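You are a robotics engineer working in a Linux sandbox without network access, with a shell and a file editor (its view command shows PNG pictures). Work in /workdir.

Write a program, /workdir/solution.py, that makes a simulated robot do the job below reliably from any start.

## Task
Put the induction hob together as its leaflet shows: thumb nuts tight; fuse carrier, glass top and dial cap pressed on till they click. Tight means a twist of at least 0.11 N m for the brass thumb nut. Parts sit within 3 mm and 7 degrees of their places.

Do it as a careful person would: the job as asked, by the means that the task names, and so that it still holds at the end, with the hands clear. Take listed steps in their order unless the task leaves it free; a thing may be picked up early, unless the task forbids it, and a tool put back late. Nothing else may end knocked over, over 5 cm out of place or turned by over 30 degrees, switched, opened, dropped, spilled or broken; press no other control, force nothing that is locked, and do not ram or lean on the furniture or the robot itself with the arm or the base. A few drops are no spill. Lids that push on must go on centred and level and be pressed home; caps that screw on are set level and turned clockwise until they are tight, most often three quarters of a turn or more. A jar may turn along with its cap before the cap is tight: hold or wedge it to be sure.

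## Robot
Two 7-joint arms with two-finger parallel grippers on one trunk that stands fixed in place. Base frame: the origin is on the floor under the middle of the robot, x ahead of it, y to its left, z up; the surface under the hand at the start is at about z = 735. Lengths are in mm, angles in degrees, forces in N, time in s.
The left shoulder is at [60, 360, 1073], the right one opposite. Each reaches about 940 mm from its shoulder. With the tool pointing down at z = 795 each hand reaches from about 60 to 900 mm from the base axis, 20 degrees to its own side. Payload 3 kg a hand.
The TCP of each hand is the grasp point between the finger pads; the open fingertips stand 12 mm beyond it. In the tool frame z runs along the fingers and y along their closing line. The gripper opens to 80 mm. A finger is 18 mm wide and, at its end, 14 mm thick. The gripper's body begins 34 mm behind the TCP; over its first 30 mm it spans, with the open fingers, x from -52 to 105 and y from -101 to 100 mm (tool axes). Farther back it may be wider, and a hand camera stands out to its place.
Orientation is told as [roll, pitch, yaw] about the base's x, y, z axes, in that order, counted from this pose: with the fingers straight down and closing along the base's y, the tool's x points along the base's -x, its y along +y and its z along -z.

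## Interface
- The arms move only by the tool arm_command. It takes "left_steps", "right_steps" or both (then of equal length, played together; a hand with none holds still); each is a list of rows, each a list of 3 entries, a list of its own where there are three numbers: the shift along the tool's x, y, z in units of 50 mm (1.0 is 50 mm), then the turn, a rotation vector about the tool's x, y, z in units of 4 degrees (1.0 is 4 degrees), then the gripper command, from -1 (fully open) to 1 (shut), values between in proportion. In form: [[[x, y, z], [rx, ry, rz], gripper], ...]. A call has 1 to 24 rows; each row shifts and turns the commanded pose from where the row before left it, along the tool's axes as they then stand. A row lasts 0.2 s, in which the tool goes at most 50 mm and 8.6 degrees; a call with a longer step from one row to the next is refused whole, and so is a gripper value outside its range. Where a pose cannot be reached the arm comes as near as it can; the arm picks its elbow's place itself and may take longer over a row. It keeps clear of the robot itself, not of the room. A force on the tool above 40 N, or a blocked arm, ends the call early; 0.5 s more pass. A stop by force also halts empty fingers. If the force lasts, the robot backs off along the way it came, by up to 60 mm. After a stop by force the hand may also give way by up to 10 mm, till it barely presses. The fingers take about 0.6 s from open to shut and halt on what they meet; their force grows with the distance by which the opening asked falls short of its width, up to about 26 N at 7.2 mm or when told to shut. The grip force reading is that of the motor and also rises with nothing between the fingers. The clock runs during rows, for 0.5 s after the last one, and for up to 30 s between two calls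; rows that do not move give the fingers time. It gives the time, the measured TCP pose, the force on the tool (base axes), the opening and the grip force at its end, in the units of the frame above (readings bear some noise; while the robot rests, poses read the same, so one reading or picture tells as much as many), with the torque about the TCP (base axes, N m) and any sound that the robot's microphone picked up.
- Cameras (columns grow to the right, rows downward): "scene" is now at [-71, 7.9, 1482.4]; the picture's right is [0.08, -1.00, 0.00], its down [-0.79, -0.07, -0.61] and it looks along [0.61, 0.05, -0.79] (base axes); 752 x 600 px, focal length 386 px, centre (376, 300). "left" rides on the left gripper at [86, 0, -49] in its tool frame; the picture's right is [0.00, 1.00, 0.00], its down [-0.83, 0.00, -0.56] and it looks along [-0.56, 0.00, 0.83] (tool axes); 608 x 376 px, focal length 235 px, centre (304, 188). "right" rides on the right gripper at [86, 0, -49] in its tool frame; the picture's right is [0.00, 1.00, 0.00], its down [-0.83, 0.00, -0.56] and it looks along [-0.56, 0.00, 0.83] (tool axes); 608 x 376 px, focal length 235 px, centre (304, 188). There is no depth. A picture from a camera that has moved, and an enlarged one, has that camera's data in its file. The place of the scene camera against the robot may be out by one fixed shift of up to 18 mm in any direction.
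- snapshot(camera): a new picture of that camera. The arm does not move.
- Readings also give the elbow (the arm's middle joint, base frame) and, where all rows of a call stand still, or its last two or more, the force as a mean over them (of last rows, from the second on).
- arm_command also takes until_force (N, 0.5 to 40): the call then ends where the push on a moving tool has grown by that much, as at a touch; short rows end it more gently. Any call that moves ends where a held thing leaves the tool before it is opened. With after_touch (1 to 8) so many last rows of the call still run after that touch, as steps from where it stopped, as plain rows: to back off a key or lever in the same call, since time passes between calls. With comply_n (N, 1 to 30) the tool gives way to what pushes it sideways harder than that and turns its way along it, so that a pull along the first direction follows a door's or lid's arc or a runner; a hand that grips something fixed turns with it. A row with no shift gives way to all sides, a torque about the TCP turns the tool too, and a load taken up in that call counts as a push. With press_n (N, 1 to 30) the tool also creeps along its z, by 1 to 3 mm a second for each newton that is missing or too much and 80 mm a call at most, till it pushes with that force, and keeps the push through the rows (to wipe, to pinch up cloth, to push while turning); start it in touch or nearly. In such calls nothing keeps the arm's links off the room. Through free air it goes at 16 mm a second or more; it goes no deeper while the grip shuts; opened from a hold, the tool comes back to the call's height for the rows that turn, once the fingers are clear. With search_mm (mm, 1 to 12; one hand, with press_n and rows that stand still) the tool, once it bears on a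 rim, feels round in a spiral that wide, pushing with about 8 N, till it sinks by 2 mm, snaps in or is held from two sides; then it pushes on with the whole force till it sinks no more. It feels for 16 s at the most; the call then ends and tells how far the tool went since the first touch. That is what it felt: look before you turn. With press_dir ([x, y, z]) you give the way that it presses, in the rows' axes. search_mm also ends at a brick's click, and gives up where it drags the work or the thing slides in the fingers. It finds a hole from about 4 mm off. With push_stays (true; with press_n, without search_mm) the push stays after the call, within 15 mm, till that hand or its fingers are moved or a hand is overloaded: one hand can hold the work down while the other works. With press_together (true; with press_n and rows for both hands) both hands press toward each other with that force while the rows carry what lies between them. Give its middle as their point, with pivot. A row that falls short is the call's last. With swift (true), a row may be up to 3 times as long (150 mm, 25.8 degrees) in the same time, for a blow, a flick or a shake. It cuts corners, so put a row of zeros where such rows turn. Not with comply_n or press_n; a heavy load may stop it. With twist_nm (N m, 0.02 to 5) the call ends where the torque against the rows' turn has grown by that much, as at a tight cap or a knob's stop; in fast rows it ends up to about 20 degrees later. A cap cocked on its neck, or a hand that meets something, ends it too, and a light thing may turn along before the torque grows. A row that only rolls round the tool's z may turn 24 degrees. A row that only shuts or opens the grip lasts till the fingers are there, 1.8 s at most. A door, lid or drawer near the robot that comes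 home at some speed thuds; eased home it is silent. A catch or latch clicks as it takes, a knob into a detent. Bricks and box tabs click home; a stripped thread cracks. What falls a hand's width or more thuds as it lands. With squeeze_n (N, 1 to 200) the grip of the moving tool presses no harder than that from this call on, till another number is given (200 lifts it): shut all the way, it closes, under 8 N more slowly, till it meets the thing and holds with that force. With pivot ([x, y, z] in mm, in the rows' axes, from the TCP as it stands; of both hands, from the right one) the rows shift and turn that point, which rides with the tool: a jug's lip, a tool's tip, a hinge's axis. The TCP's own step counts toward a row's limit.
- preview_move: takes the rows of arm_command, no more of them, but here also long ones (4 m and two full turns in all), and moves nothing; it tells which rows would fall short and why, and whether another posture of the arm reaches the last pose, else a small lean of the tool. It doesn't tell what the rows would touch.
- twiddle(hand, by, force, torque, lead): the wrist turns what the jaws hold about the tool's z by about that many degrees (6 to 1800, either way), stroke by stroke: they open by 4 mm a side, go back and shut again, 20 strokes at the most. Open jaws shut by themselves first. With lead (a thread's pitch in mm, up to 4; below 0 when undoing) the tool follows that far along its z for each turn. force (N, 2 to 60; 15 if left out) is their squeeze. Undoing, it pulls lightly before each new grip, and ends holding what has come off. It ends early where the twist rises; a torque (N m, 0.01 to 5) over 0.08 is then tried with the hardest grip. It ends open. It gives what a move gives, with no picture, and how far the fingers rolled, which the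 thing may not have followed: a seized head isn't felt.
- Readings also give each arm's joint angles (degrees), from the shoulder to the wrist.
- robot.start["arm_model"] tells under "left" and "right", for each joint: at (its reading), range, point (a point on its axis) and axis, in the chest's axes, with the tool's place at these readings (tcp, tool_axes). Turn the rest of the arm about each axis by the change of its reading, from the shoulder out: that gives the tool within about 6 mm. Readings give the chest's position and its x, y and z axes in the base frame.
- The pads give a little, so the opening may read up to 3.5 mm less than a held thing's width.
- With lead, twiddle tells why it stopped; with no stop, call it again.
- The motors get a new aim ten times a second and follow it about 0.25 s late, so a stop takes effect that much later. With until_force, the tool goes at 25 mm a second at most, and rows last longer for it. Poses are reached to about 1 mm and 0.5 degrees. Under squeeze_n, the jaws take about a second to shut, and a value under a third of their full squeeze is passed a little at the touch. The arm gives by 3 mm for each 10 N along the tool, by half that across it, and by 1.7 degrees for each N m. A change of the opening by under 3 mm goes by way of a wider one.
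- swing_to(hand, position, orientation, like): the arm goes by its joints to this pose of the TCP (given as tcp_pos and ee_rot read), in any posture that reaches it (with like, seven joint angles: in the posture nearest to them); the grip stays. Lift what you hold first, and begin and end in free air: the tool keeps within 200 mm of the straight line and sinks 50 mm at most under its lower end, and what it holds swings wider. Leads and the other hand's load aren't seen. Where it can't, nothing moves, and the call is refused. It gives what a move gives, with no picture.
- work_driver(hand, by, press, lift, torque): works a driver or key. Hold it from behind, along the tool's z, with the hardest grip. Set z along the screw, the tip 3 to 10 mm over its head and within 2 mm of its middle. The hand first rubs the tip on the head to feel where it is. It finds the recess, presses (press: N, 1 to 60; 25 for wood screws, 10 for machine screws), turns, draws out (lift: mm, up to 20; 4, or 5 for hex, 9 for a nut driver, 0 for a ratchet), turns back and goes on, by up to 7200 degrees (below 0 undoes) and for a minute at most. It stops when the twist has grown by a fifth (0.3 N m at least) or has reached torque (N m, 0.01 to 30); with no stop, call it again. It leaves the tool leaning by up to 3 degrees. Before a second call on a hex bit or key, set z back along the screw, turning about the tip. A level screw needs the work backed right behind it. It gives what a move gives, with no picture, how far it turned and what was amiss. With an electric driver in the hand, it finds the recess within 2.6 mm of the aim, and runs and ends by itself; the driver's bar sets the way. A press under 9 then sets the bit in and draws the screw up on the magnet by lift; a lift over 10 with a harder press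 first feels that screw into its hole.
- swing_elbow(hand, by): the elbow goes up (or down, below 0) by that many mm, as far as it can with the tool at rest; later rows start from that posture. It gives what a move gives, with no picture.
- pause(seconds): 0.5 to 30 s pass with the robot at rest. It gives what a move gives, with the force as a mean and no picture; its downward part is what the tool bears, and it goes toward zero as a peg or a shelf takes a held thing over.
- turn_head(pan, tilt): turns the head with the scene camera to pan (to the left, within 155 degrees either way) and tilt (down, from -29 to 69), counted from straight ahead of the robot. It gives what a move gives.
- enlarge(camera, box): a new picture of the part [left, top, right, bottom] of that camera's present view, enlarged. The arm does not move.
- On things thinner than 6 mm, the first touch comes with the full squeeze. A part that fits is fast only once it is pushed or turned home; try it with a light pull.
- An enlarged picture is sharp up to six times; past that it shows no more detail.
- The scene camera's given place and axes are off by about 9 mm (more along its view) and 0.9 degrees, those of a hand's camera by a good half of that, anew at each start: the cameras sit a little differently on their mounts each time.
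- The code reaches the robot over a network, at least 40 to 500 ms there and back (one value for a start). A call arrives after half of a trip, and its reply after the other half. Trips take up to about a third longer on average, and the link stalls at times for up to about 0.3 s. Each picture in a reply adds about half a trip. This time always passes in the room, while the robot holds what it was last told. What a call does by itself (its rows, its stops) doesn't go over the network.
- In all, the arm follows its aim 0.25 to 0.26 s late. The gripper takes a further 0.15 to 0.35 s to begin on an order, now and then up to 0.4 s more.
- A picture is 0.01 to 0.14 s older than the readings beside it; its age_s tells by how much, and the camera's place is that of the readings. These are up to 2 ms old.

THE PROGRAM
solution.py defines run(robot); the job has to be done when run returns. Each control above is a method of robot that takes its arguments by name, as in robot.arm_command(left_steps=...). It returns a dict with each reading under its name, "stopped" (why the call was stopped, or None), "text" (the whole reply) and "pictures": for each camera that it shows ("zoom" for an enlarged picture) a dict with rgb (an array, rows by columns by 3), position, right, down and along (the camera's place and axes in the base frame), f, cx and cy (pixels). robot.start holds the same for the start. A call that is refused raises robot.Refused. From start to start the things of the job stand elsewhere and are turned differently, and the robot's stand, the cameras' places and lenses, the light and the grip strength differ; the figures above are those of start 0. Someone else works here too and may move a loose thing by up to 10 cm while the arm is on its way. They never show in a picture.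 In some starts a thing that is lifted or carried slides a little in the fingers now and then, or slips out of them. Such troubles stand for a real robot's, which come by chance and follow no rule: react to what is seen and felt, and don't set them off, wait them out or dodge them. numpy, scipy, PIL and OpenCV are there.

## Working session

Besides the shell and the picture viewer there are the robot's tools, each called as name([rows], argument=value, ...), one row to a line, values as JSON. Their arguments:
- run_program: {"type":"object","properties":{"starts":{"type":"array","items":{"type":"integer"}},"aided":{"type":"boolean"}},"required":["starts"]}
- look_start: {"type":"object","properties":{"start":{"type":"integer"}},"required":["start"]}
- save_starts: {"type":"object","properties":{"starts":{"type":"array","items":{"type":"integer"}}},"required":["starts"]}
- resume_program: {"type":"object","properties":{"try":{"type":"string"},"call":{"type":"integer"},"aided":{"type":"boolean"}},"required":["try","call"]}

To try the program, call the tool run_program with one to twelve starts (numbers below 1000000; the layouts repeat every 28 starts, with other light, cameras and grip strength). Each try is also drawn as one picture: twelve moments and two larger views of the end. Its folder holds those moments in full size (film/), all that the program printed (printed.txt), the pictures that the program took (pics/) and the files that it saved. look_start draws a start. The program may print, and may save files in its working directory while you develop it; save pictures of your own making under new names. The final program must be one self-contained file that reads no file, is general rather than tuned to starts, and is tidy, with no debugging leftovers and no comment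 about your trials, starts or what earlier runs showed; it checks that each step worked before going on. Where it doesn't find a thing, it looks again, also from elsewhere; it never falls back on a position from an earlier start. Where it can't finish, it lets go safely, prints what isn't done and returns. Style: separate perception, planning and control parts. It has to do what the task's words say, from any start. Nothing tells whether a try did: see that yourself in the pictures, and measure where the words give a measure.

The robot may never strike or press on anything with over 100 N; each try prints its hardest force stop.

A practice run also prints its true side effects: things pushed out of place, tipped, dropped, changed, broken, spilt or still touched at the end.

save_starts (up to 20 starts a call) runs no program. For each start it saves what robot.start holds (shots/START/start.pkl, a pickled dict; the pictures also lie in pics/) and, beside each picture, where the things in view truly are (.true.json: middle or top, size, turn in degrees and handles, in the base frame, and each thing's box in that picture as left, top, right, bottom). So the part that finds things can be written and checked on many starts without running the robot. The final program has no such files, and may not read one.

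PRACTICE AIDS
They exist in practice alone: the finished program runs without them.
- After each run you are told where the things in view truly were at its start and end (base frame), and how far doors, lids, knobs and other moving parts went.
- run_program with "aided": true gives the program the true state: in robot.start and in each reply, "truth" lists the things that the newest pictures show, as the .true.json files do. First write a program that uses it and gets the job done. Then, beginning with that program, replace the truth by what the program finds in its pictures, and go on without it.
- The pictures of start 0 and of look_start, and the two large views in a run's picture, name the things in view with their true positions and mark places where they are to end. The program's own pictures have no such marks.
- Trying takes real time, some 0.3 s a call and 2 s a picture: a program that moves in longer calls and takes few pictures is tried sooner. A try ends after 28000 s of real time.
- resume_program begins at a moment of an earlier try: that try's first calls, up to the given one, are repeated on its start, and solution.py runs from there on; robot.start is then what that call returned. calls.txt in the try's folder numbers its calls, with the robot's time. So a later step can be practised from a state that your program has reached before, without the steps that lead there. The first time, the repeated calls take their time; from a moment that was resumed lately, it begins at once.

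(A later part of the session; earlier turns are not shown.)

View /workdir/tmp/r148.png

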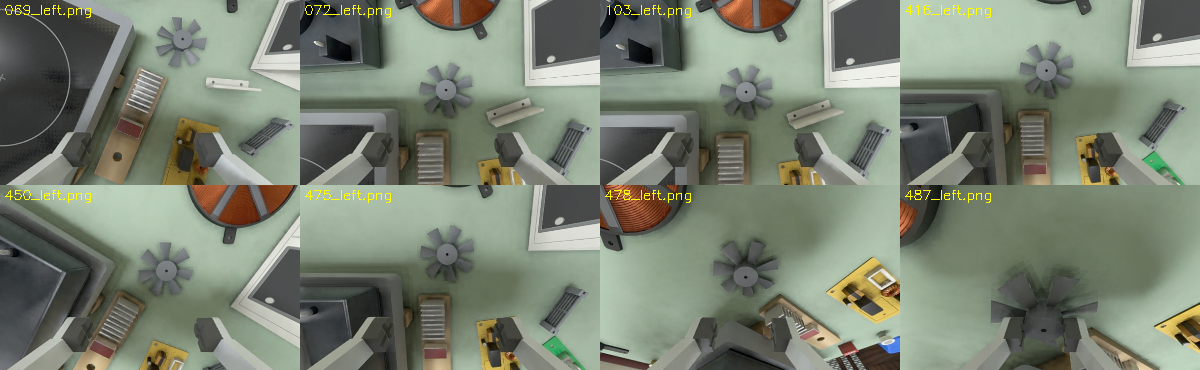

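```bash
cd /workdir && cat dry.sh build.sh && cat tmp/pp.py && wc -l src/*.py solution.py
```

```text
#!/bin/sh
export MALLOC_TRIM_THRESHOLD_=500000000 MALLOC_MMAP_THRESHOLD_=500000000 OMP_NUM_THREADS=1
cd /workdir; echo "$@" | xargs -P2 -n1 python3 dev/dry.py | cut -c1-${W:-400}
#!/bin/sh
# usage: build.sh [extra files appended after the modules]
cd /workdir; cat src/*.py "$@" > solution.py; python3 -m py_compile solution.py && wc -l solution.py
exec(open('/workdir/dev/core.py').read())
def shots(run):
    out=[]
    for f in sorted(glob.glob(f'/workdir/runs/{run}/pics/*.json'),key=lambda f:int(os.path.basename(f).split('_')[0])):
        if 'scene' in f or 'zoom' in f: continue
        d=json.load(open(f)); T=pose_of(d['position'],np.array([d['right'],d['down'],d['along']]).T)@inverse(CAMERA_IN_TOOL); out.append((f[:-4]+'png',T))
    return out
def line(f,T): return f'{os.path.basename(f)[:-4]} {T[:3,3].round()} lean {180-tilt_of(T):.0f} yaw {yaw_of(T):.0f}'
def sheet(files,name,cols=4,w=380):
    ims=[cv2.putText(cv2.resize(gam(cv2.imread(f),.7),(w,w*376//608)),os.path.basename(f),(4,14),0,.45,(0,255,255),1) for f in files]; ims+=[0*ims[0]]*(-len(ims)%cols)
    cv2.imwrite(name,np.vstack([np.hstack(ims[i:i+cols]) for i in range(0,len(ims),cols)]))
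   118 src/a_geometry.py
   181 src/b_shapes.py
   184 src/c_models.py
   190 src/c_parts.py
   258 src/d_vision.py
   386 src/e_find.py
   146 src/e_scene.py
   110 src/f_reach.py
   153 src/g_relief.py
   414 src/h_plan.py
   230 src/k_hand.py
   265 src/l_look.py
   350 src/m_handle.py
   149 src/n_pair.py
   243 src/z_job.py
  3377 solution.py
  6754 total
```

```bash
cd /workdir && diff -ru bak/src_034 src -x __pycache__ | head -300
```

```text
diff -ru -x __pycache__ bak/src_034/c_parts.py src/c_parts.py
--- bak/src_034/c_parts.py	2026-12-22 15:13:13.886021942 +0000
+++ src/c_parts.py	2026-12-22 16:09:04.215475867 +0000
@@ -28,7 +28,7 @@
                Handle(0, -14, 8, 24, 3.8, 0), Handle(0, 14, 8, 24, 3.8, 0)],
     "inlet": [Handle(0, 0, 5, 20, 23, 90), Handle(0, -6, 5, 20, 33.2, 0), Handle(0, 0, 14.4, 20, 23, 90),
               Handle(0, -3.5, 14.4, 20, 33.2, 0)],
-    "coil": [Handle(0, 0, 9.3, 17, 34)],
+    "coil": [Handle(0, 0, 9.3, 17, 34), Handle(0, 0, 9.3, 17, 34, spare=True)],
     "sensor": [Handle(0, 0, 10, 16.4, 22), Handle(0, 0, 11.2, 16.4, 22, spare=True)],
     "nut": [Handle(0, 0, 2.5, 12, 18, None, 3.0), Handle(0, 0, 5, 12, 18, spare=True)],
     "key board": [Handle(0, -8, 3.5, 13, 16, 0), Handle(0, -42, 14, 34, 6, spare=True)],
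diff -ru -x __pycache__ bak/src_034/f_reach.py src/f_reach.py
--- bak/src_034/f_reach.py	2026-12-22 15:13:13.885921712 +0000
+++ src/f_reach.py	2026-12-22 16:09:04.217038187 +0000
@@ -25,6 +25,7 @@
         self.shoulder = np.add(chest, model["point"][0])
         self.limits = np.array(model["range"], float)
         self.barred = []  # poses that the arm has turned out not to reach
+        self.berth = 25.0  # how far plans keep from those: that many degrees, or twice as many mm
 
     def span(self, point):
         return float(np.linalg.norm((np.asarray(point) - self.shoulder)[:2]))
diff -ru -x __pycache__ bak/src_034/g_relief.py src/g_relief.py
--- bak/src_034/g_relief.py	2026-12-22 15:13:13.885933372 +0000
+++ src/g_relief.py	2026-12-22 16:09:04.217489196 +0000
@@ -76,7 +76,9 @@
     """Judges a pose of a hand, for which the arm may pick a somewhat other posture; None where it is not possible."""
     span = reach.span(tool[:3, 3])
     near = min(span + 85, reach.span(apply(tool, (0, 0, -207))))
-    if near < 288 or span > 915 or any(distance(tool, bar) < 50 and angle_between(tool, bar) < 25 for bar in reach.barred):
+    if near < 288 or span > 915:
+        return None
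+    if any(distance(tool, bar) < 2 * reach.berth and angle_between(tool, bar) < reach.berth for bar in reach.barred):
         return None
     room = relief.room(apply(tool, hand_points(round(opening))))
     posture = reach.solve(tool) if room else None
diff -ru -x __pycache__ bak/src_034/k_hand.py src/k_hand.py
--- bak/src_034/k_hand.py	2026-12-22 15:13:13.885910012 +0000
+++ src/k_hand.py	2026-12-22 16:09:04.229463326 +0000
@@ -16,7 +16,7 @@
 
 class Missing(Trouble):
     """A thing has been looked for all over the table."""
-    weight = 4
+    weight = 7
 
     def __init__(self, kind):
         super().__init__(f"the {kind} is not to be found")
@@ -130,18 +130,24 @@
             self.reach.barred.append(goal)
         raise Trouble(f"the {self.side} hand {why}")
 
-    def move(self, *path, step=48.0):
+    def strive(self, goal, step, **options):
+        """Plays the rows to a goal, and goes on if one of the last falls short at the limit of the reach."""
+        for _ in range(4):
+            reply = self.play(self.rows([goal], step), **options)
+            if halted(reply) or not fell_short(reply) or not 2 < distance(self.tool, goal) < 25:
+                break
+        if "leant on" in reply["text"] or (fell_short(reply) and distance(self.tool, goal) > 3):
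+            self.fail(goal, "does not get to its goal")
+        return reply
+
+    def move(self, goal, step=48.0):
         """Moves through free air."""
-        reply = self.play(self.rows(path, step))
-        if halted(reply) or (fell_short(reply) and distance(self.tool, path[-1]) > 2):
-            self.fail(path[-1], "does not get to its goal")
+        if self.strive(goal, step)["stopped"]:
+            self.fail(goal, "was stopped on its way")
 
     def feel(self, goal, step, force):
         """Moves till it meets that force; whether it did."""
-        reply = self.play(self.rows([goal], step), until_force=force)
-        if "leant on" in reply["text"] or (fell_short(reply) and distance(self.tool, goal) > 2):
-            self.fail(goal, "does not get to its goal")
-        return bool(reply["stopped"])
+        return bool(self.strive(goal, step, until_force=force)["stopped"])
 
     def push(self, force, **options):
         """Presses straight down with that force."""
diff -ru -x __pycache__ bak/src_034/l_look.py src/l_look.py
--- bak/src_034/l_look.py	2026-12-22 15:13:13.885995592 +0000
+++ src/l_look.py	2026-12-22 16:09:04.230549766 +0000
@@ -25,6 +25,14 @@
             self._relief = state, Relief(self.scene.table, bodies, 0 if self.surveyed else self.TALLEST, self.give)
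         return self._relief[1]
 
+    def relent(self, dead_ends):
+        """After one dead end, plans may come near the poses that have failed; after two, try them anew and lack a little room."""
+        self.give = 1.5 * (dead_ends > 1)
+        for reach in self.reaches:
+            reach.berth = 4.0 if dead_ends else 25.0
+            if dead_ends > 1:
+                reach.barred.clear()
+
     def park(self, hand):
         sign = hand.reach.sign
         aside = hand.reach.from_polar((550, -12 * sign, self.TABLE_HEIGHT + 600, 0, 0, 33 * sign))
@@ -67,6 +75,7 @@
 
     def __init__(self, crew):
         self.crew, self.scene = crew, crew.scene
+        self.doubts = collections.Counter()  # how often in a row a close look has not borne a thing out
 
     def overview(self, **options):
         """Pictures of the whole table from high above."""
@@ -134,7 +143,9 @@
         found = (tipped(body.pose) and scene.refit(body, pictures, LYING, least=0.75)
                  or scene.refit(body, pictures, scene.belief(body), (6, 3, 1.5, 0.7, 0.4), 0.58, scene.variants(body)))
         if not (body.tumbled and scene.reconsider(body, pictures) or found):
+            self.doubts[body] += 1
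             raise Lost(body)
+        self.doubts[body] = 0
         if scene.ground(body):
             scene.refit(body, pictures, NUDGED, (1.5, 0.7, 0.4))
         if body.tumbled and body.kind == "nut" and wrong_way_round(body, pictures[-1]):
@@ -172,7 +183,8 @@
 
         def looks():
             middle, far = np.array([*near[:2], scene.floor(near, body) + 10]), 300 if radius > 100 else 210
-            yield self.inspect(middle, [kind], known, far + 35, 200, body)
+            misled = radius < 150 and self.doubts[body] % 3 == 2  # by a single look, which takes it to lie on a flat floor
+            yield {} if misled else self.inspect(middle, [kind], known, far + 35, 200, body)
             yield self.inspect_all_round(middle, body, kind, known, 180) if radius < 150 else {}
             yield from (self.inspect(middle + 85 * heading(a), [kind], known, far, 110, body) for a in range(45, 360, 90))
             evidences = [Evidence(picture, scene.table) for picture in self.overview()]
diff -ru -x __pycache__ bak/src_034/z_job.py src/z_job.py
--- bak/src_034/z_job.py	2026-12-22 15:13:13.885972062 +0000
+++ src/z_job.py	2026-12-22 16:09:04.220178876 +0000
@@ -8,7 +8,7 @@
     """The base is filled while it stands on the glass, where both hands reach it; then it goes back on the table."""
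     SHIFT = 62.0  # how far the glass can be moved along its rest
     NEAR = 300.0  # parts this near to its middle may be freed by that
-    PATIENCE = 10  # the weight of the troubles with one step at which the job is given up
+    PATIENCE = 20  # the weight of the troubles with one step at which the job is given up
 
     def __init__(self, crew):
         self.crew, self.scene = crew, crew.scene
@@ -39,7 +39,7 @@
 
     def run(self):
         """Does step after step; after trouble it backs off, sets things right and does the step that is then due."""
-        troubles, lost, troubled = collections.Counter(), [], False
+        troubles, lost, troubled, dead_ends = collections.Counter(), [], False, 0
         while step := self.next_step():
             try:
                 if troubled:
@@ -51,7 +51,8 @@
                     lost.pop()
                 else:
                     step[0](*step[1:])
-                    self.crew.give = 0.0
+                    dead_ends = 0
+                    self.crew.relent(dead_ends)
             except Trouble as trouble:
                 troubles[step], troubled = troubles[step] + trouble.weight, True
                 if troubles[step] >= self.PATIENCE:
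@@ -59,9 +60,8 @@
                 print(f"Trying again: {trouble}.")
                 lost += [trouble] * isinstance(trouble, Lost)
                 if isinstance(trouble, NoWay):
-                    self.crew.give = 1.5 * (troubles[step] > trouble.weight)
-                    for reach in self.crew.reaches:
-                        reach.barred.clear()
+                    dead_ends += 1
+                    self.crew.relent(dead_ends)
 
     def back_off(self):
         if self.pair.grips:
```

```bash
cd /workdir && time (W=200 Q=1 timeout 400 ./dry.sh 032_start133 032_start138 | tail -30)
```

```text
133 OK 22s 3 guidR19@816 coilL28@852 dispR19@811 PAIRb PAIRg
138 OK 27s 5 [!noplace nut @clear_crowded clear_away] PAIRg PAIRg PAIRg coilL38@876 PAIRb PAIRg
real	0m27.499s
user	0m49.918s
sys	0m0.288s
```

```bash
cd /workdir && cat src/l_look.py && cat src/k_hand.py
```

```text
# ======================================================================================
# Control: looking with the hands' cameras
# ======================================================================================

class Crew:
    """The two hands and what they know. One hand works at a time, while the other waits aside."""
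    TABLE_HEIGHT, TALLEST = 735.0, 280.0

    def __init__(self, robot):
        self.link = Link(robot)
        self.hands = [Hand(self.link, side) for side in ("left", "right")]
        self.reaches = [hand.reach for hand in self.hands]
        self.scene = Scene(Table(flat_pose(800, 0, self.TABLE_HEIGHT, 0), np.array([600.0, 1000.0])))  # where it may be
        self.scene.bodies += [Body("column", pose_of(reach.shoulder - 360 * UP)) for reach in self.reaches]
        self.surveyed = False
        self.give = 0.0  # the room in height that plans may lack, since the last bit of each move is felt
        self._relief = None, None

    def relief(self, *without):
        bodies = self.scene.without(*without, *(hand.load for hand in self.hands if hand.load))
        state = [self.surveyed, self.give, self.scene.table, *(np.round(b.pose[:3] * (100, 100, 100, 2)).tobytes() for b in bodies)]
        if state != self._relief[0]:
            self._relief = state, Relief(self.scene.table, bodies, 0 if self.surveyed else self.TALLEST, self.give)
        return self._relief[1]

    def relent(self, dead_ends):
        """After one dead end, plans may come near the poses that have failed; after two, try them anew and lack a little room."""
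        self.give = 1.5 * (dead_ends > 1)
        for reach in self.reaches:
            reach.berth = 4.0 if dead_ends else 25.0
            if dead_ends > 1:
                reach.barred.clear()

    def park(self, hand):
        sign = hand.reach.sign
        aside = hand.reach.from_polar((550, -12 * sign, self.TABLE_HEIGHT + 600, 0, 0, 33 * sign))
        if distance(hand.tool, aside) > 40:
            hand.asked = 80.0
            hand.travel(aside, self.relief())
        if hand.wound:
            with contextlib.suppress(Trouble):
                hand.swing(aside, hand.reach.solve(aside), self.relief())

    def use(self, reach):
        """The hand of that arm, once the other one is out of its way."""
        for hand in self.hands:
            if hand.reach is not reach:
                self.park(hand)
        hand = self.hands[self.reaches.index(reach)]
        if hand.wound and not hand.load:
            self.park(hand)
        return hand

    def view(self, point, far, hands=None, **options):
        """Brings the hand that can do it best to look at a point; None if neither can."""
        for _ in range(3):
            plans = [(plan_view(hand.reach, point, far, self.relief(), hand.tool, **options), hand) for hand in hands or self.hands]
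            plans = [(plan.cost + hand.reach.span(point) / 400, plan.tool, hand) for plan, hand in plans if plan]
            if not plans:
                break
            _, tool, hand = min(plans, key=lambda plan: plan[0])
            self.use(hand.reach).asked = 80.0
            try:
                hand.travel(tool, self.relief())
                return hand
            except Trouble:
                hand.reach.barred.append(tool)
        return None


class Finder:
    """Looks for the things that are missing or have been moved."""

    def __init__(self, crew):
        self.crew, self.scene = crew, crew.scene
        self.doubts = collections.Counter()  # how often in a row a close look has not borne a thing out

    def overview(self, **options):
        """Pictures of the whole table from high above."""
        crew, points, pictures = self.crew, [], []
        for point in self.scene.table.grid(330):
            reach = min(crew.reaches, key=lambda arm: arm.span(point))
            point = point - max(0.0, reach.span(point) - 800) * unit((point - reach.shoulder) * (1, 1, 0))
            if all(np.linalg.norm(point - other) > 130 for _, other in points):
                points.append((crew.reaches.index(reach), point))
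        for side, point in sorted(points, key=lambda item: (item[0], item[1][0])):
            hand = crew.view(point, 400, [crew.hands[side]], **options)
            if hand:
                pictures.append(hand.snapshot())
        return pictures

    def search(self, pictures):
        """Adds the missing parts that the pictures show, with a close look at the small and the doubtful ones."""
        scene = self.scene
        evidences = [Evidence(picture, scene.table) for picture in pictures]
        merits = recognise(scene.missing(), evidences, scene.bodies, scene.floor, least=0.2)
        sure = [body for body in merits if merits[body] > 0.55 and body.shape.radius > 38]
        scene.bodies += sure
        spots = [body.centre for body in merits if body not in sure]
        spots += [apply(body.pose, (x, 0, 16)) for body in scene.bodies if body.kind == "rack" for x in (0, -55, 55)]
        inspected = []
        for spot in (spots + odd_spots(evidences, scene.table, scene.bodies))[:22]:
            if scene.missing() and not scene.explains(spot) and all(np.linalg.norm(spot - other) > 25 for other in inspected):
                inspected.append(spot)
                scene.bodies += self.inspect(spot, scene.missing(), scene.bodies)

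    def inspect(self, spot, kinds, known, far=190, about=60, sought=None, again=True):
        """The things of these kinds that a close look at a spot shows, with their merits.

        One at the picture's edge gets a look of its own. A thing that is sought after it was lost may lie in any way.
        """
        hand = self.crew.view(spot, far)
        if hand is None:
            return {}
        picture, floor = hand.pictures(spot[None], about)[-1], functools.partial(self.scene.floor, body=sought)
        ways = tumbles if sought and sought.tumbled else attitudes
        found = recognise(kinds, [Evidence(picture, self.scene.table)], known, floor, ways, 0.35)
        whole = {body: found[body] for body in found if picture.shows(body.cloud).mean() > (0.9 if again else 0.6)}
        for body in found:
            if again and body not in whole:
                others = self.inspect(body.centre, [body.kind], [*known, *whole], far, about, sought, False)
                whole |= {b: others[b] for b in others if np.linalg.norm(b.centre - body.centre) < body.shape.radius + 10}
        return whole

    def inspect_all_round(self, spot, body, kind, known, about):
        """Looks at a spot from four sides for a part that may lie on others, then closer at what it finds: {body: merit}."""
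        radius, evidences = SHAPES[kind].radius, []
        for angle in range(45, 360, 90):
            hand = self.crew.view(spot + 60 * heading(angle), 190 + radius + about / 4)
            if hand:
                evidences.append(Evidence(hand.pictures(spot[None], about)[-1], self.scene.table))
        found = recognise_propped(kind, evidences, known, functools.partial(self.scene.floor, body=body))
        best = max(found, key=found.get, default=None)
        if best and found[best] > 0.15 and about > radius + 40:
            found |= self.inspect_all_round(best.centre, body, kind, known, radius + 25)
        return found

    def confirm(self, body, pictures):
        """Fits a thing at rest anew, before it is touched."""
        scene = self.scene
        found = (tipped(body.pose) and scene.refit(body, pictures, LYING, least=0.75)
                 or scene.refit(body, pictures, scene.belief(body), (6, 3, 1.5, 0.7, 0.4), 0.58, scene.variants(body)))
        if not (body.tumbled and scene.reconsider(body, pictures) or found):
            self.doubts[body] += 1
            raise Lost(body)
        self.doubts[body] = 0
        if scene.ground(body):
            scene.refit(body, pictures, NUDGED, (1.5, 0.7, 0.4))
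        if body.tumbled and body.kind == "nut" and wrong_way_round(body, pictures[-1]):
            body.pose = turned_over(body.kind, body.pose)

    def track(self, body, hand):
        """Sees where a thing has come to rest after that hand has left it."""
        try:
            self.confirm(body, hand.pictures(body.cloud, 12))
        except Lost:
            self.find_again(body, body.centre)

    def follow(self, carrier, pictures):
        """Fits the base, or the glass on it, anew if the pictures show it; it may have been nudged."""
        scene, before = self.scene, carrier.pose
        borne, pose = scene.trial(carrier, before, pictures, NUDGED)
        if borne > 0.7 and distance(pose, before) < 0.8:
            scene.move(carrier, pose)
        elif borne:
            starts = [shifted(before, 12 * heading(angle)) for angle in range(0, 360, 90) if borne < 0.6]
            if not (scene.refit(carrier, pictures, NUDGED, (10, 5, 2.5, 1.2, 0.5), max(borne - 0.02, 0.58), starts)
                    or scene.refit(carrier, pictures, ROCKED, (4, 2, 1, 0.5), max(borne + 0.1, 0.62))):
                if borne < 0.52:
                    raise Lost(scene.first("base"))
                scene.move(carrier, pose)

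    def find_again(self, body, near):
        """Looks for a thing, with all that rides on it, in ever wider circles; the longer it looks, the less it asks."""
        scene, kind = self.scene, body.kind
        scene.parents.pop(body, None)
        under = [scene.first("glass")] if kind == "base" and scene.floor(near, body) > scene.table.z + 40 else []
        known, radius = scene.without(body, *under), body.shape.radius
        if len(scene.family(body)) > 1:
            kind, SHAPES["assembly"] = "assembly", scene.whole(body)

        def looks():
            middle, far = np.array([*near[:2], scene.floor(near, body) + 10]), 300 if radius > 100 else 210
            misled = radius < 150 and self.doubts[body] % 3 == 2  # by a single look, which takes it to lie on a flat floor
            yield {} if misled else self.inspect(middle, [kind], known, far + 35, 200, body)
            yield self.inspect_all_round(middle, body, kind, known, 180) if radius < 150 else {}
            yield from (self.inspect(middle + 85 * heading(a), [kind], known, far, 110, body) for a in range(45, 360, 90))
            evidences = [Evidence(picture, scene.table) for picture in self.overview()]
            likely = recognise([kind], evidences, known, functools.partial(scene.floor, body=body), least=0.2)
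            spots = [other.centre for other in likely] + odd_spots(evidences, scene.table, known)
            yield from (self.inspect(spot, [kind], known, 190 + radius, 60 + radius, body) for spot in spots[:10])
            for spot in [scene.first("base").centre, *spots[:3]] if radius < 150 else ():
                yield self.inspect_all_round(spot, body, kind, known, 170)

        merits = {}
        for count, found in enumerate(looks()):
            merits |= found
            best = max(merits, key=merits.get, default=None)
            if best and merits[best] > (0.56 if count == 0 else max(0.35, 0.5 - 0.015 * count)):
                scene.move(body, best.pose)
                if not scene.ground(body):
                    body.upset()
                return
            if count:
                body.upset()
        raise Missing(body.kind)


class Survey:
    """Finds the table and everything on it, and calibrates the hands' cameras on the way."""

    def __init__(self, crew):
        self.crew, self.pictures = crew, []

    def run(self):
        crew, scene = self.crew, self.crew.scene
        scene.table = self.locate_table()
        for hand in crew.hands:
            picture = hand.snapshot()
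            calibrate_on_fingers(hand.enlarge(picture, picture.screens[0].cloud))
        self.pictures = Finder(crew).overview(lowest=scene.table.z + crew.TALLEST + 45)
        scene.table = find_table(self.pictures, scene.table) or scene.table
        evidences = [Evidence(picture, scene.table) for picture in self.pictures]
        for kind, height in (("glass", SHAPES["rest"].high[2]), ("base", 0)):
            found = recognise([kind], evidences, scene.bodies, lambda _: scene.table.z + height, least=0.15)
            if not found:
                raise Missing(kind)
            scene.bodies += found
        for evidence in evidences:
            evidence.explain(scene.bodies)
        leaflet = find_leaflet(evidences, scene.table)
        if leaflet:
            fit({leaflet: LYING}, self.pictures, scene.bodies, (6, 3, 1.5))
            scene.bodies.append(leaflet)
        crew.surveyed = True
        self.calibrate()
        scene.bodies.append(Body("rest", raised(scene.first("glass").pose, -SHAPES["rest"].high[2])))
        scene.bodies += recognise(["coil", "main board", "key board", "rack"], evidences, scene.bodies, scene.floor)
        Finder(crew).search(self.pictures[:len(evidences)])

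    def locate_table(self):
        """The table as the head's camera shows it; the head is turned if it doesn't show at first."""
        link = self.crew.link
        for pan in (None, 0, 35, -35):
            if pan is not None:
                link.call("turn_head", pan=pan, tilt=45)
            reply = link.robot.start if pan is None else link.call("snapshot", camera="scene")
            table = find_table([Picture(reply["pictures"]["scene"], Mount())], self.crew.scene.table)
            if table:
                return table
        raise Missing("table")

    def calibrate(self):
        """Each hand looks at the glass from several sides; that fixes its camera's mount and the table's height."""
        crew, scene = self.crew, self.crew.scene
        glass, base = scene.first("glass"), scene.first("base")
        views = ((90, 290, 0, 14), (0, 200, 60, 0), (0, 270, 0, 42), (-90, 290, -60, 28), (-150, 220, 0, 0))
        for hand in crew.hands:
            for facing, far, along, slant in views:
                if crew.view(apply(glass.pose, (along, 0, 30)), far, [hand], facing=-hand.reach.sign * facing, slant=slant):
                    self.pictures.append(hand.snapshot())
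        calibrate_on_glass(glass, base, self.pictures, scene.bodies, [hand.mount for hand in crew.hands])
        scene.table.pose[2, 3] = glass.pose[2, 3] - SHAPES["rest"].high[2]


# ======================================================================================
# Control: one hand's moves, grips and pictures
# ======================================================================================

class Trouble(Exception):
    """A step did not go as planned."""
    weight = 1  # how much of the patience with that step it uses up


class NoWay(Trouble):
    """No move could be planned."""
    weight = 2


class Missing(Trouble):
    """A thing has been looked for all over the table."""
    weight = 7

    def __init__(self, kind):
        super().__init__(f"the {kind} is not to be found")


class Lost(Trouble):
    """A thing is not where it was thought to be; it is to be looked for near a pose."""

    def __init__(self, body, near=None):
        super().__init__(f"the {body.kind} is not where it was")
        self.body, self.near = body, apply(body.pose if near is None else near, body.shape.centre)


class Link:
    """Passes calls to the robot, and keeps its newest readings and the sounds that it heard."""

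    def __init__(self, robot):
        self.robot, self.readings, self.sounds = robot, robot.start, []

    def call(self, name, **arguments):
        try:
            reply = getattr(self.robot, name)(**arguments)
        except self.robot.Refused as refusal:
            raise Trouble(f"{name} was refused: {refusal}") from refusal
        if "left_tcp_pos" in reply:
            self.readings = reply
        self.sounds += [line for line in reply["text"].splitlines() if line.startswith("heard")]
        return reply

    def clicked(self):
        return any("click" in sound or "snap" in sound for sound in self.sounds)


def fell_short(reply):
    return "out of reach" in reply["text"]


def halted(reply):
    return bool(reply["stopped"]) or "leant on" in reply["text"]


class Hand:
    def __init__(self, link, side):
        self.link, self.side = link, side
        start = link.robot.start
        self.reach = Reach(side, start["arm_model"][side], start["chest position"])
        self.mount, self.biases = Mount(), []  # how far the tool's reading lies from where each picture puts the tool
        self.asked = 80.0
        self.load = self.grip = self.hold = None  # the body held, the grip on it, and its pose in the tool's frame
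        self.sees_load = False

    def reading(self, name):
        return np.array(self.link.readings[f"{self.side}_{name}"], float)

    @property
    def tool(self):
        rotation = Rotation.from_euler("xyz", self.reading("ee_rot"), degrees=True).as_matrix()
        return pose_of(self.reading("tcp_pos"), rotation @ TOOL_DOWN)

    @property
    def wound(self):
        """Whether the upper arm has twisted round into a posture from which little can be reached."""
        return abs(self.reading("joint angles")[2]) > 90

    @property
    def opening(self):
        return float(self.reading("gripper_width"))

    def height_over(self, goal):
        """How far the load is above a pose."""
        return (self.tool @ self.hold - goal)[2, 3]

    def spans(self, width):
        """Whether the shut fingers have something of that width between them."""
        return max(0.6, width - 4.5) < self.opening < width + 3

    def row(self, shift=(0, 0, 0), rotvec=(0, 0, 0)):
        return [[float(v) / 50 for v in shift], [float(np.degrees(v)) / 4 for v in rotvec], 1 - self.asked / 40]

    def rows(self, path, step=48.0, count=1):
        """Rows that lead from the present pose through the path; count is the least number for each leg."""
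        rows, last = [], self.tool
        for goal in path:
            pieces = max(distance(last, goal) / step, angle_between(last, goal) / min(8.4, step / 2))
            pieces, start = max(count, int(np.ceil(pieces))), last
            for share in np.arange(1, pieces + 1) / pieces:
                pose = blend(start, goal, share)
                change = inverse(last) @ pose
                rows.append(self.row(change[:3, 3], to_rotvec(change[:3, :3])))
                last = pose
        return rows

    def play(self, rows, **options):
        """Plays the rows, up to the first call that ends early, and gives the last reply."""
        for first in range(0, len(rows), 24):
            reply = self.link.call("arm_command", **{f"{self.side}_steps": rows[first:first + 24]}, **options)
            self.check_load()
            if halted(reply) or fell_short(reply):
                break
        return reply

    def check_load(self):
        if self.load and (self.opening < max(0.6, self.grip.handle.width / 4) or self.reading("grasp_force") < 2):
            body, self.load = self.load, None
            body.upset()
            raise Lost(body, self.tool @ self.hold)

    def fail(self, goal, why):
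        """Gives a goal up; it is not planned for again, unless an empty arm only has to be unwound."""
        if self.load or not self.wound:
            self.reach.barred.append(goal)
        raise Trouble(f"the {self.side} hand {why}")

    def strive(self, goal, step, **options):
        """Plays the rows to a goal, and goes on if one of the last falls short at the limit of the reach."""
        for _ in range(4):
            reply = self.play(self.rows([goal], step), **options)
            if halted(reply) or not fell_short(reply) or not 2 < distance(self.tool, goal) < 25:
                break
        if "leant on" in reply["text"] or (fell_short(reply) and distance(self.tool, goal) > 3):
            self.fail(goal, "does not get to its goal")
        return reply

    def move(self, goal, step=48.0):
        """Moves through free air."""
        if self.strive(goal, step)["stopped"]:
            self.fail(goal, "was stopped on its way")

    def feel(self, goal, step, force):
        """Moves till it meets that force; whether it did."""
        return bool(self.strive(goal, step, until_force=force)["stopped"])

    def push(self, force, **options):
        """Presses straight down with that force."""
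        down = self.tool[:3, :3].T @ -UP
        return self.play([self.row()] * 6, press_n=force, press_dir=down.tolist(), **options)

    def jaws(self, opening, **options):
        self.asked = float(np.clip(opening, 0, 80))
        self.play([self.row()], **options)

    def descend(self, goal, fine=0.3):
        """Comes down on the goal in steps, each of which corrects the last, and ends in line with it."""
        for height in (9, 3, 1.2, 0.5, 0):
            aim = raised(goal, height)
            if self.tool[2, 3] > aim[2, 3] or height == 0:
                here = raised(self.tool, aim[2, 3] - self.tool[2, 3])
                self.move(blend(here, aim, 0.7 if distance(here, aim) < 1 else 1.0), step=20)
                if height < 2 and np.linalg.norm((self.tool - goal)[:2, 3]) < fine and angle_between(self.tool, goal) < fine:
                    return

    def rise(self, height, step=48.0):
        """Goes straight up, as far as the arm can."""
        self.play(self.rows([raised(self.tool, height)], step))

    def travel(self, goal, relief, points=None, level=False):
        """Goes to the goal over everything in between; points are those of the load, in the tool's frame."""
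        own = [hand_points(round(opening))[::2] for opening in (self.opening, self.asked)]
        points = np.vstack(own if points is None else [*own, points])
        route = plan_route(self.reach, self.tool, self.reading("joint angles"), goal, points, relief, level)
        if route is None or (level and not route[2]):
            self.fail(goal, "finds no way to its goal")
        path, posture, smooth = route
        step, over = 30.0 if self.load else 48.0, path[max(0, len(path) - 2)]
        if halted(self.play(self.rows(path[:-1] or path if smooth else path[:1], step))):
            self.fail(goal, "was stopped on its way")
        if distance(self.tool, over) > 12 or angle_between(self.tool, over) > 4:
            self.reach.barred.append(goal)
            if level:
                raise Trouble(f"the {self.side} arm can't keep its load level")
            self.swing(over, posture, relief)
            self.reach.barred.pop()
        if distance(self.tool, goal) > 4 or angle_between(self.tool, goal) > 2:
            self.move(goal, step=step)

    def swing(self, goal, posture, relief):
        """Goes by the joints, high above the table, where rows can't follow."""
        high = relief.table.z + 370
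        over = raised(goal, max(0.0, high - goal[2, 3]))
        self.rise(max(0.0, high - self.tool[2, 3]))
        angles = Rotation.from_matrix(over[:3, :3] @ TOOL_DOWN).as_euler("xyz", degrees=True)
        self.link.call("swing_to", hand=self.side, position=over[:3, 3].tolist(), orientation=angles.tolist(),
                       like=(self.reach.solve(over) or posture).joints.tolist())
        self.check_load()

    def picture(self, data):
        picture, back = Picture(data, self.mount), inverse(CAMERA_IN_TOOL)
        self.biases.append((self.tool - picture.stated @ back)[:3, 3])
        picture.stated = shifted(picture.stated, np.median(self.biases, axis=0))
        picture.screens = [Body("hand", picture.stated @ back, hand_shape(round(self.opening)))]
        return picture

    def snapshot(self):
        return self.picture(self.link.call("snapshot", camera=self.side)["pictures"][self.side])

    def enlarge(self, whole, points, most=5.0):
        """An enlarged picture of the part of the whole view that holds the points."""
        size = np.array(whole.rgb.shape[1::-1])
        pixels = np.clip(whole.project(points), 0, size)
        extent = np.ceil(size * np.clip(((np.ptp(pixels, axis=0) + 4) / size).max(), 1 / most, 1))
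        corner = np.clip(np.round((pixels.min(0) + pixels.max(0) - extent) / 2), 0, size - extent)
        box_ = [int(v) for v in (*corner, *(corner + extent))]
        return self.picture(self.link.call("enlarge", camera=self.side, box=box_)["pictures"]["zoom"])

    def pictures(self, points, margin=8.0):
        """The whole view and, if the points take up little of it, an enlarged picture of them."""
        whole = self.snapshot()
        points = np.vstack([points + margin * heading(angle) for angle in range(0, 360, 90)])
        extent = np.ptp(np.clip(whole.project(points), 0, whole.rgb.shape[1::-1]), axis=0)
        small = 0 < (extent / whole.rgb.shape[1::-1]).max() < 0.7
        return [whole, self.enlarge(whole, points)] if small else [whole]
```

```bash
cd /workdir && grep -n "hand\.move(\|self\.move(" src/k_hand.py src/l_look.py src/m_handle.py src/n_pair.py src/z_job.py | cut -c1-170; python3 -m pyflakes solution.py 2>&1 | head; ./build.sh && rm -rf bak/src_035 && cp -r src bak/src_035
```

```text
src/k_hand.py:167:                self.move(blend(here, aim, 0.7 if distance(here, aim) < 1 else 1.0), step=20)
src/k_hand.py:193:            self.move(goal, step=step)
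src/m_handle.py:94:        hand.move(raised(start, np.ptp(body.cloud[:, 2]) + 6))
src/m_handle.py:98:        hand.move(shifted(hand.tool, -6 * unit(shift)), step=6)
src/m_handle.py:139:        hand.move(shifted(goal, (clear + 6) * way))
src/m_handle.py:140:        hand.move(shifted(goal, clear * way))
src/m_handle.py:152:        hand.move(raised(hand.tool, 14), step=4)
src/m_handle.py:277:        hand.move(raised(home, 16))
src/m_handle.py:293:            hand.move(over, step=4)
src/m_handle.py:298:            hand.move(raised(hand.tool, home[2, 3] - hand.tool[2, 3]), step=4)
src/m_handle.py:345:        hand.move(raised(tool, 6))
src/n_pair.py:56:        self.move([raised(tool, 32) for tool in wide])
src/n_pair.py:57:        if self.move(wide, step=4, until_force=8)["stopped"]:
src/n_pair.py:60:            self.move([hand.tool for hand in self.hands], count=7, press_n=share * self.SQUEEZES[body.kind], press_together=True)
src/n_pair.py:73:            reply = self.move(self.spread(goals, (gap - distance(*goals)) / 2), step)
src/n_pair.py:111:                self.move(self.spread([hand.tool for hand in self.hands], min(8.0, (wanted - self.gap) / 2 + 1)), step=4)
src/n_pair.py:114:            if self.move(above, step)["stopped"]:
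src/n_pair.py:115:                self.move(above, step)
python3.13: No module named pyflakes
3377 solution.py
```

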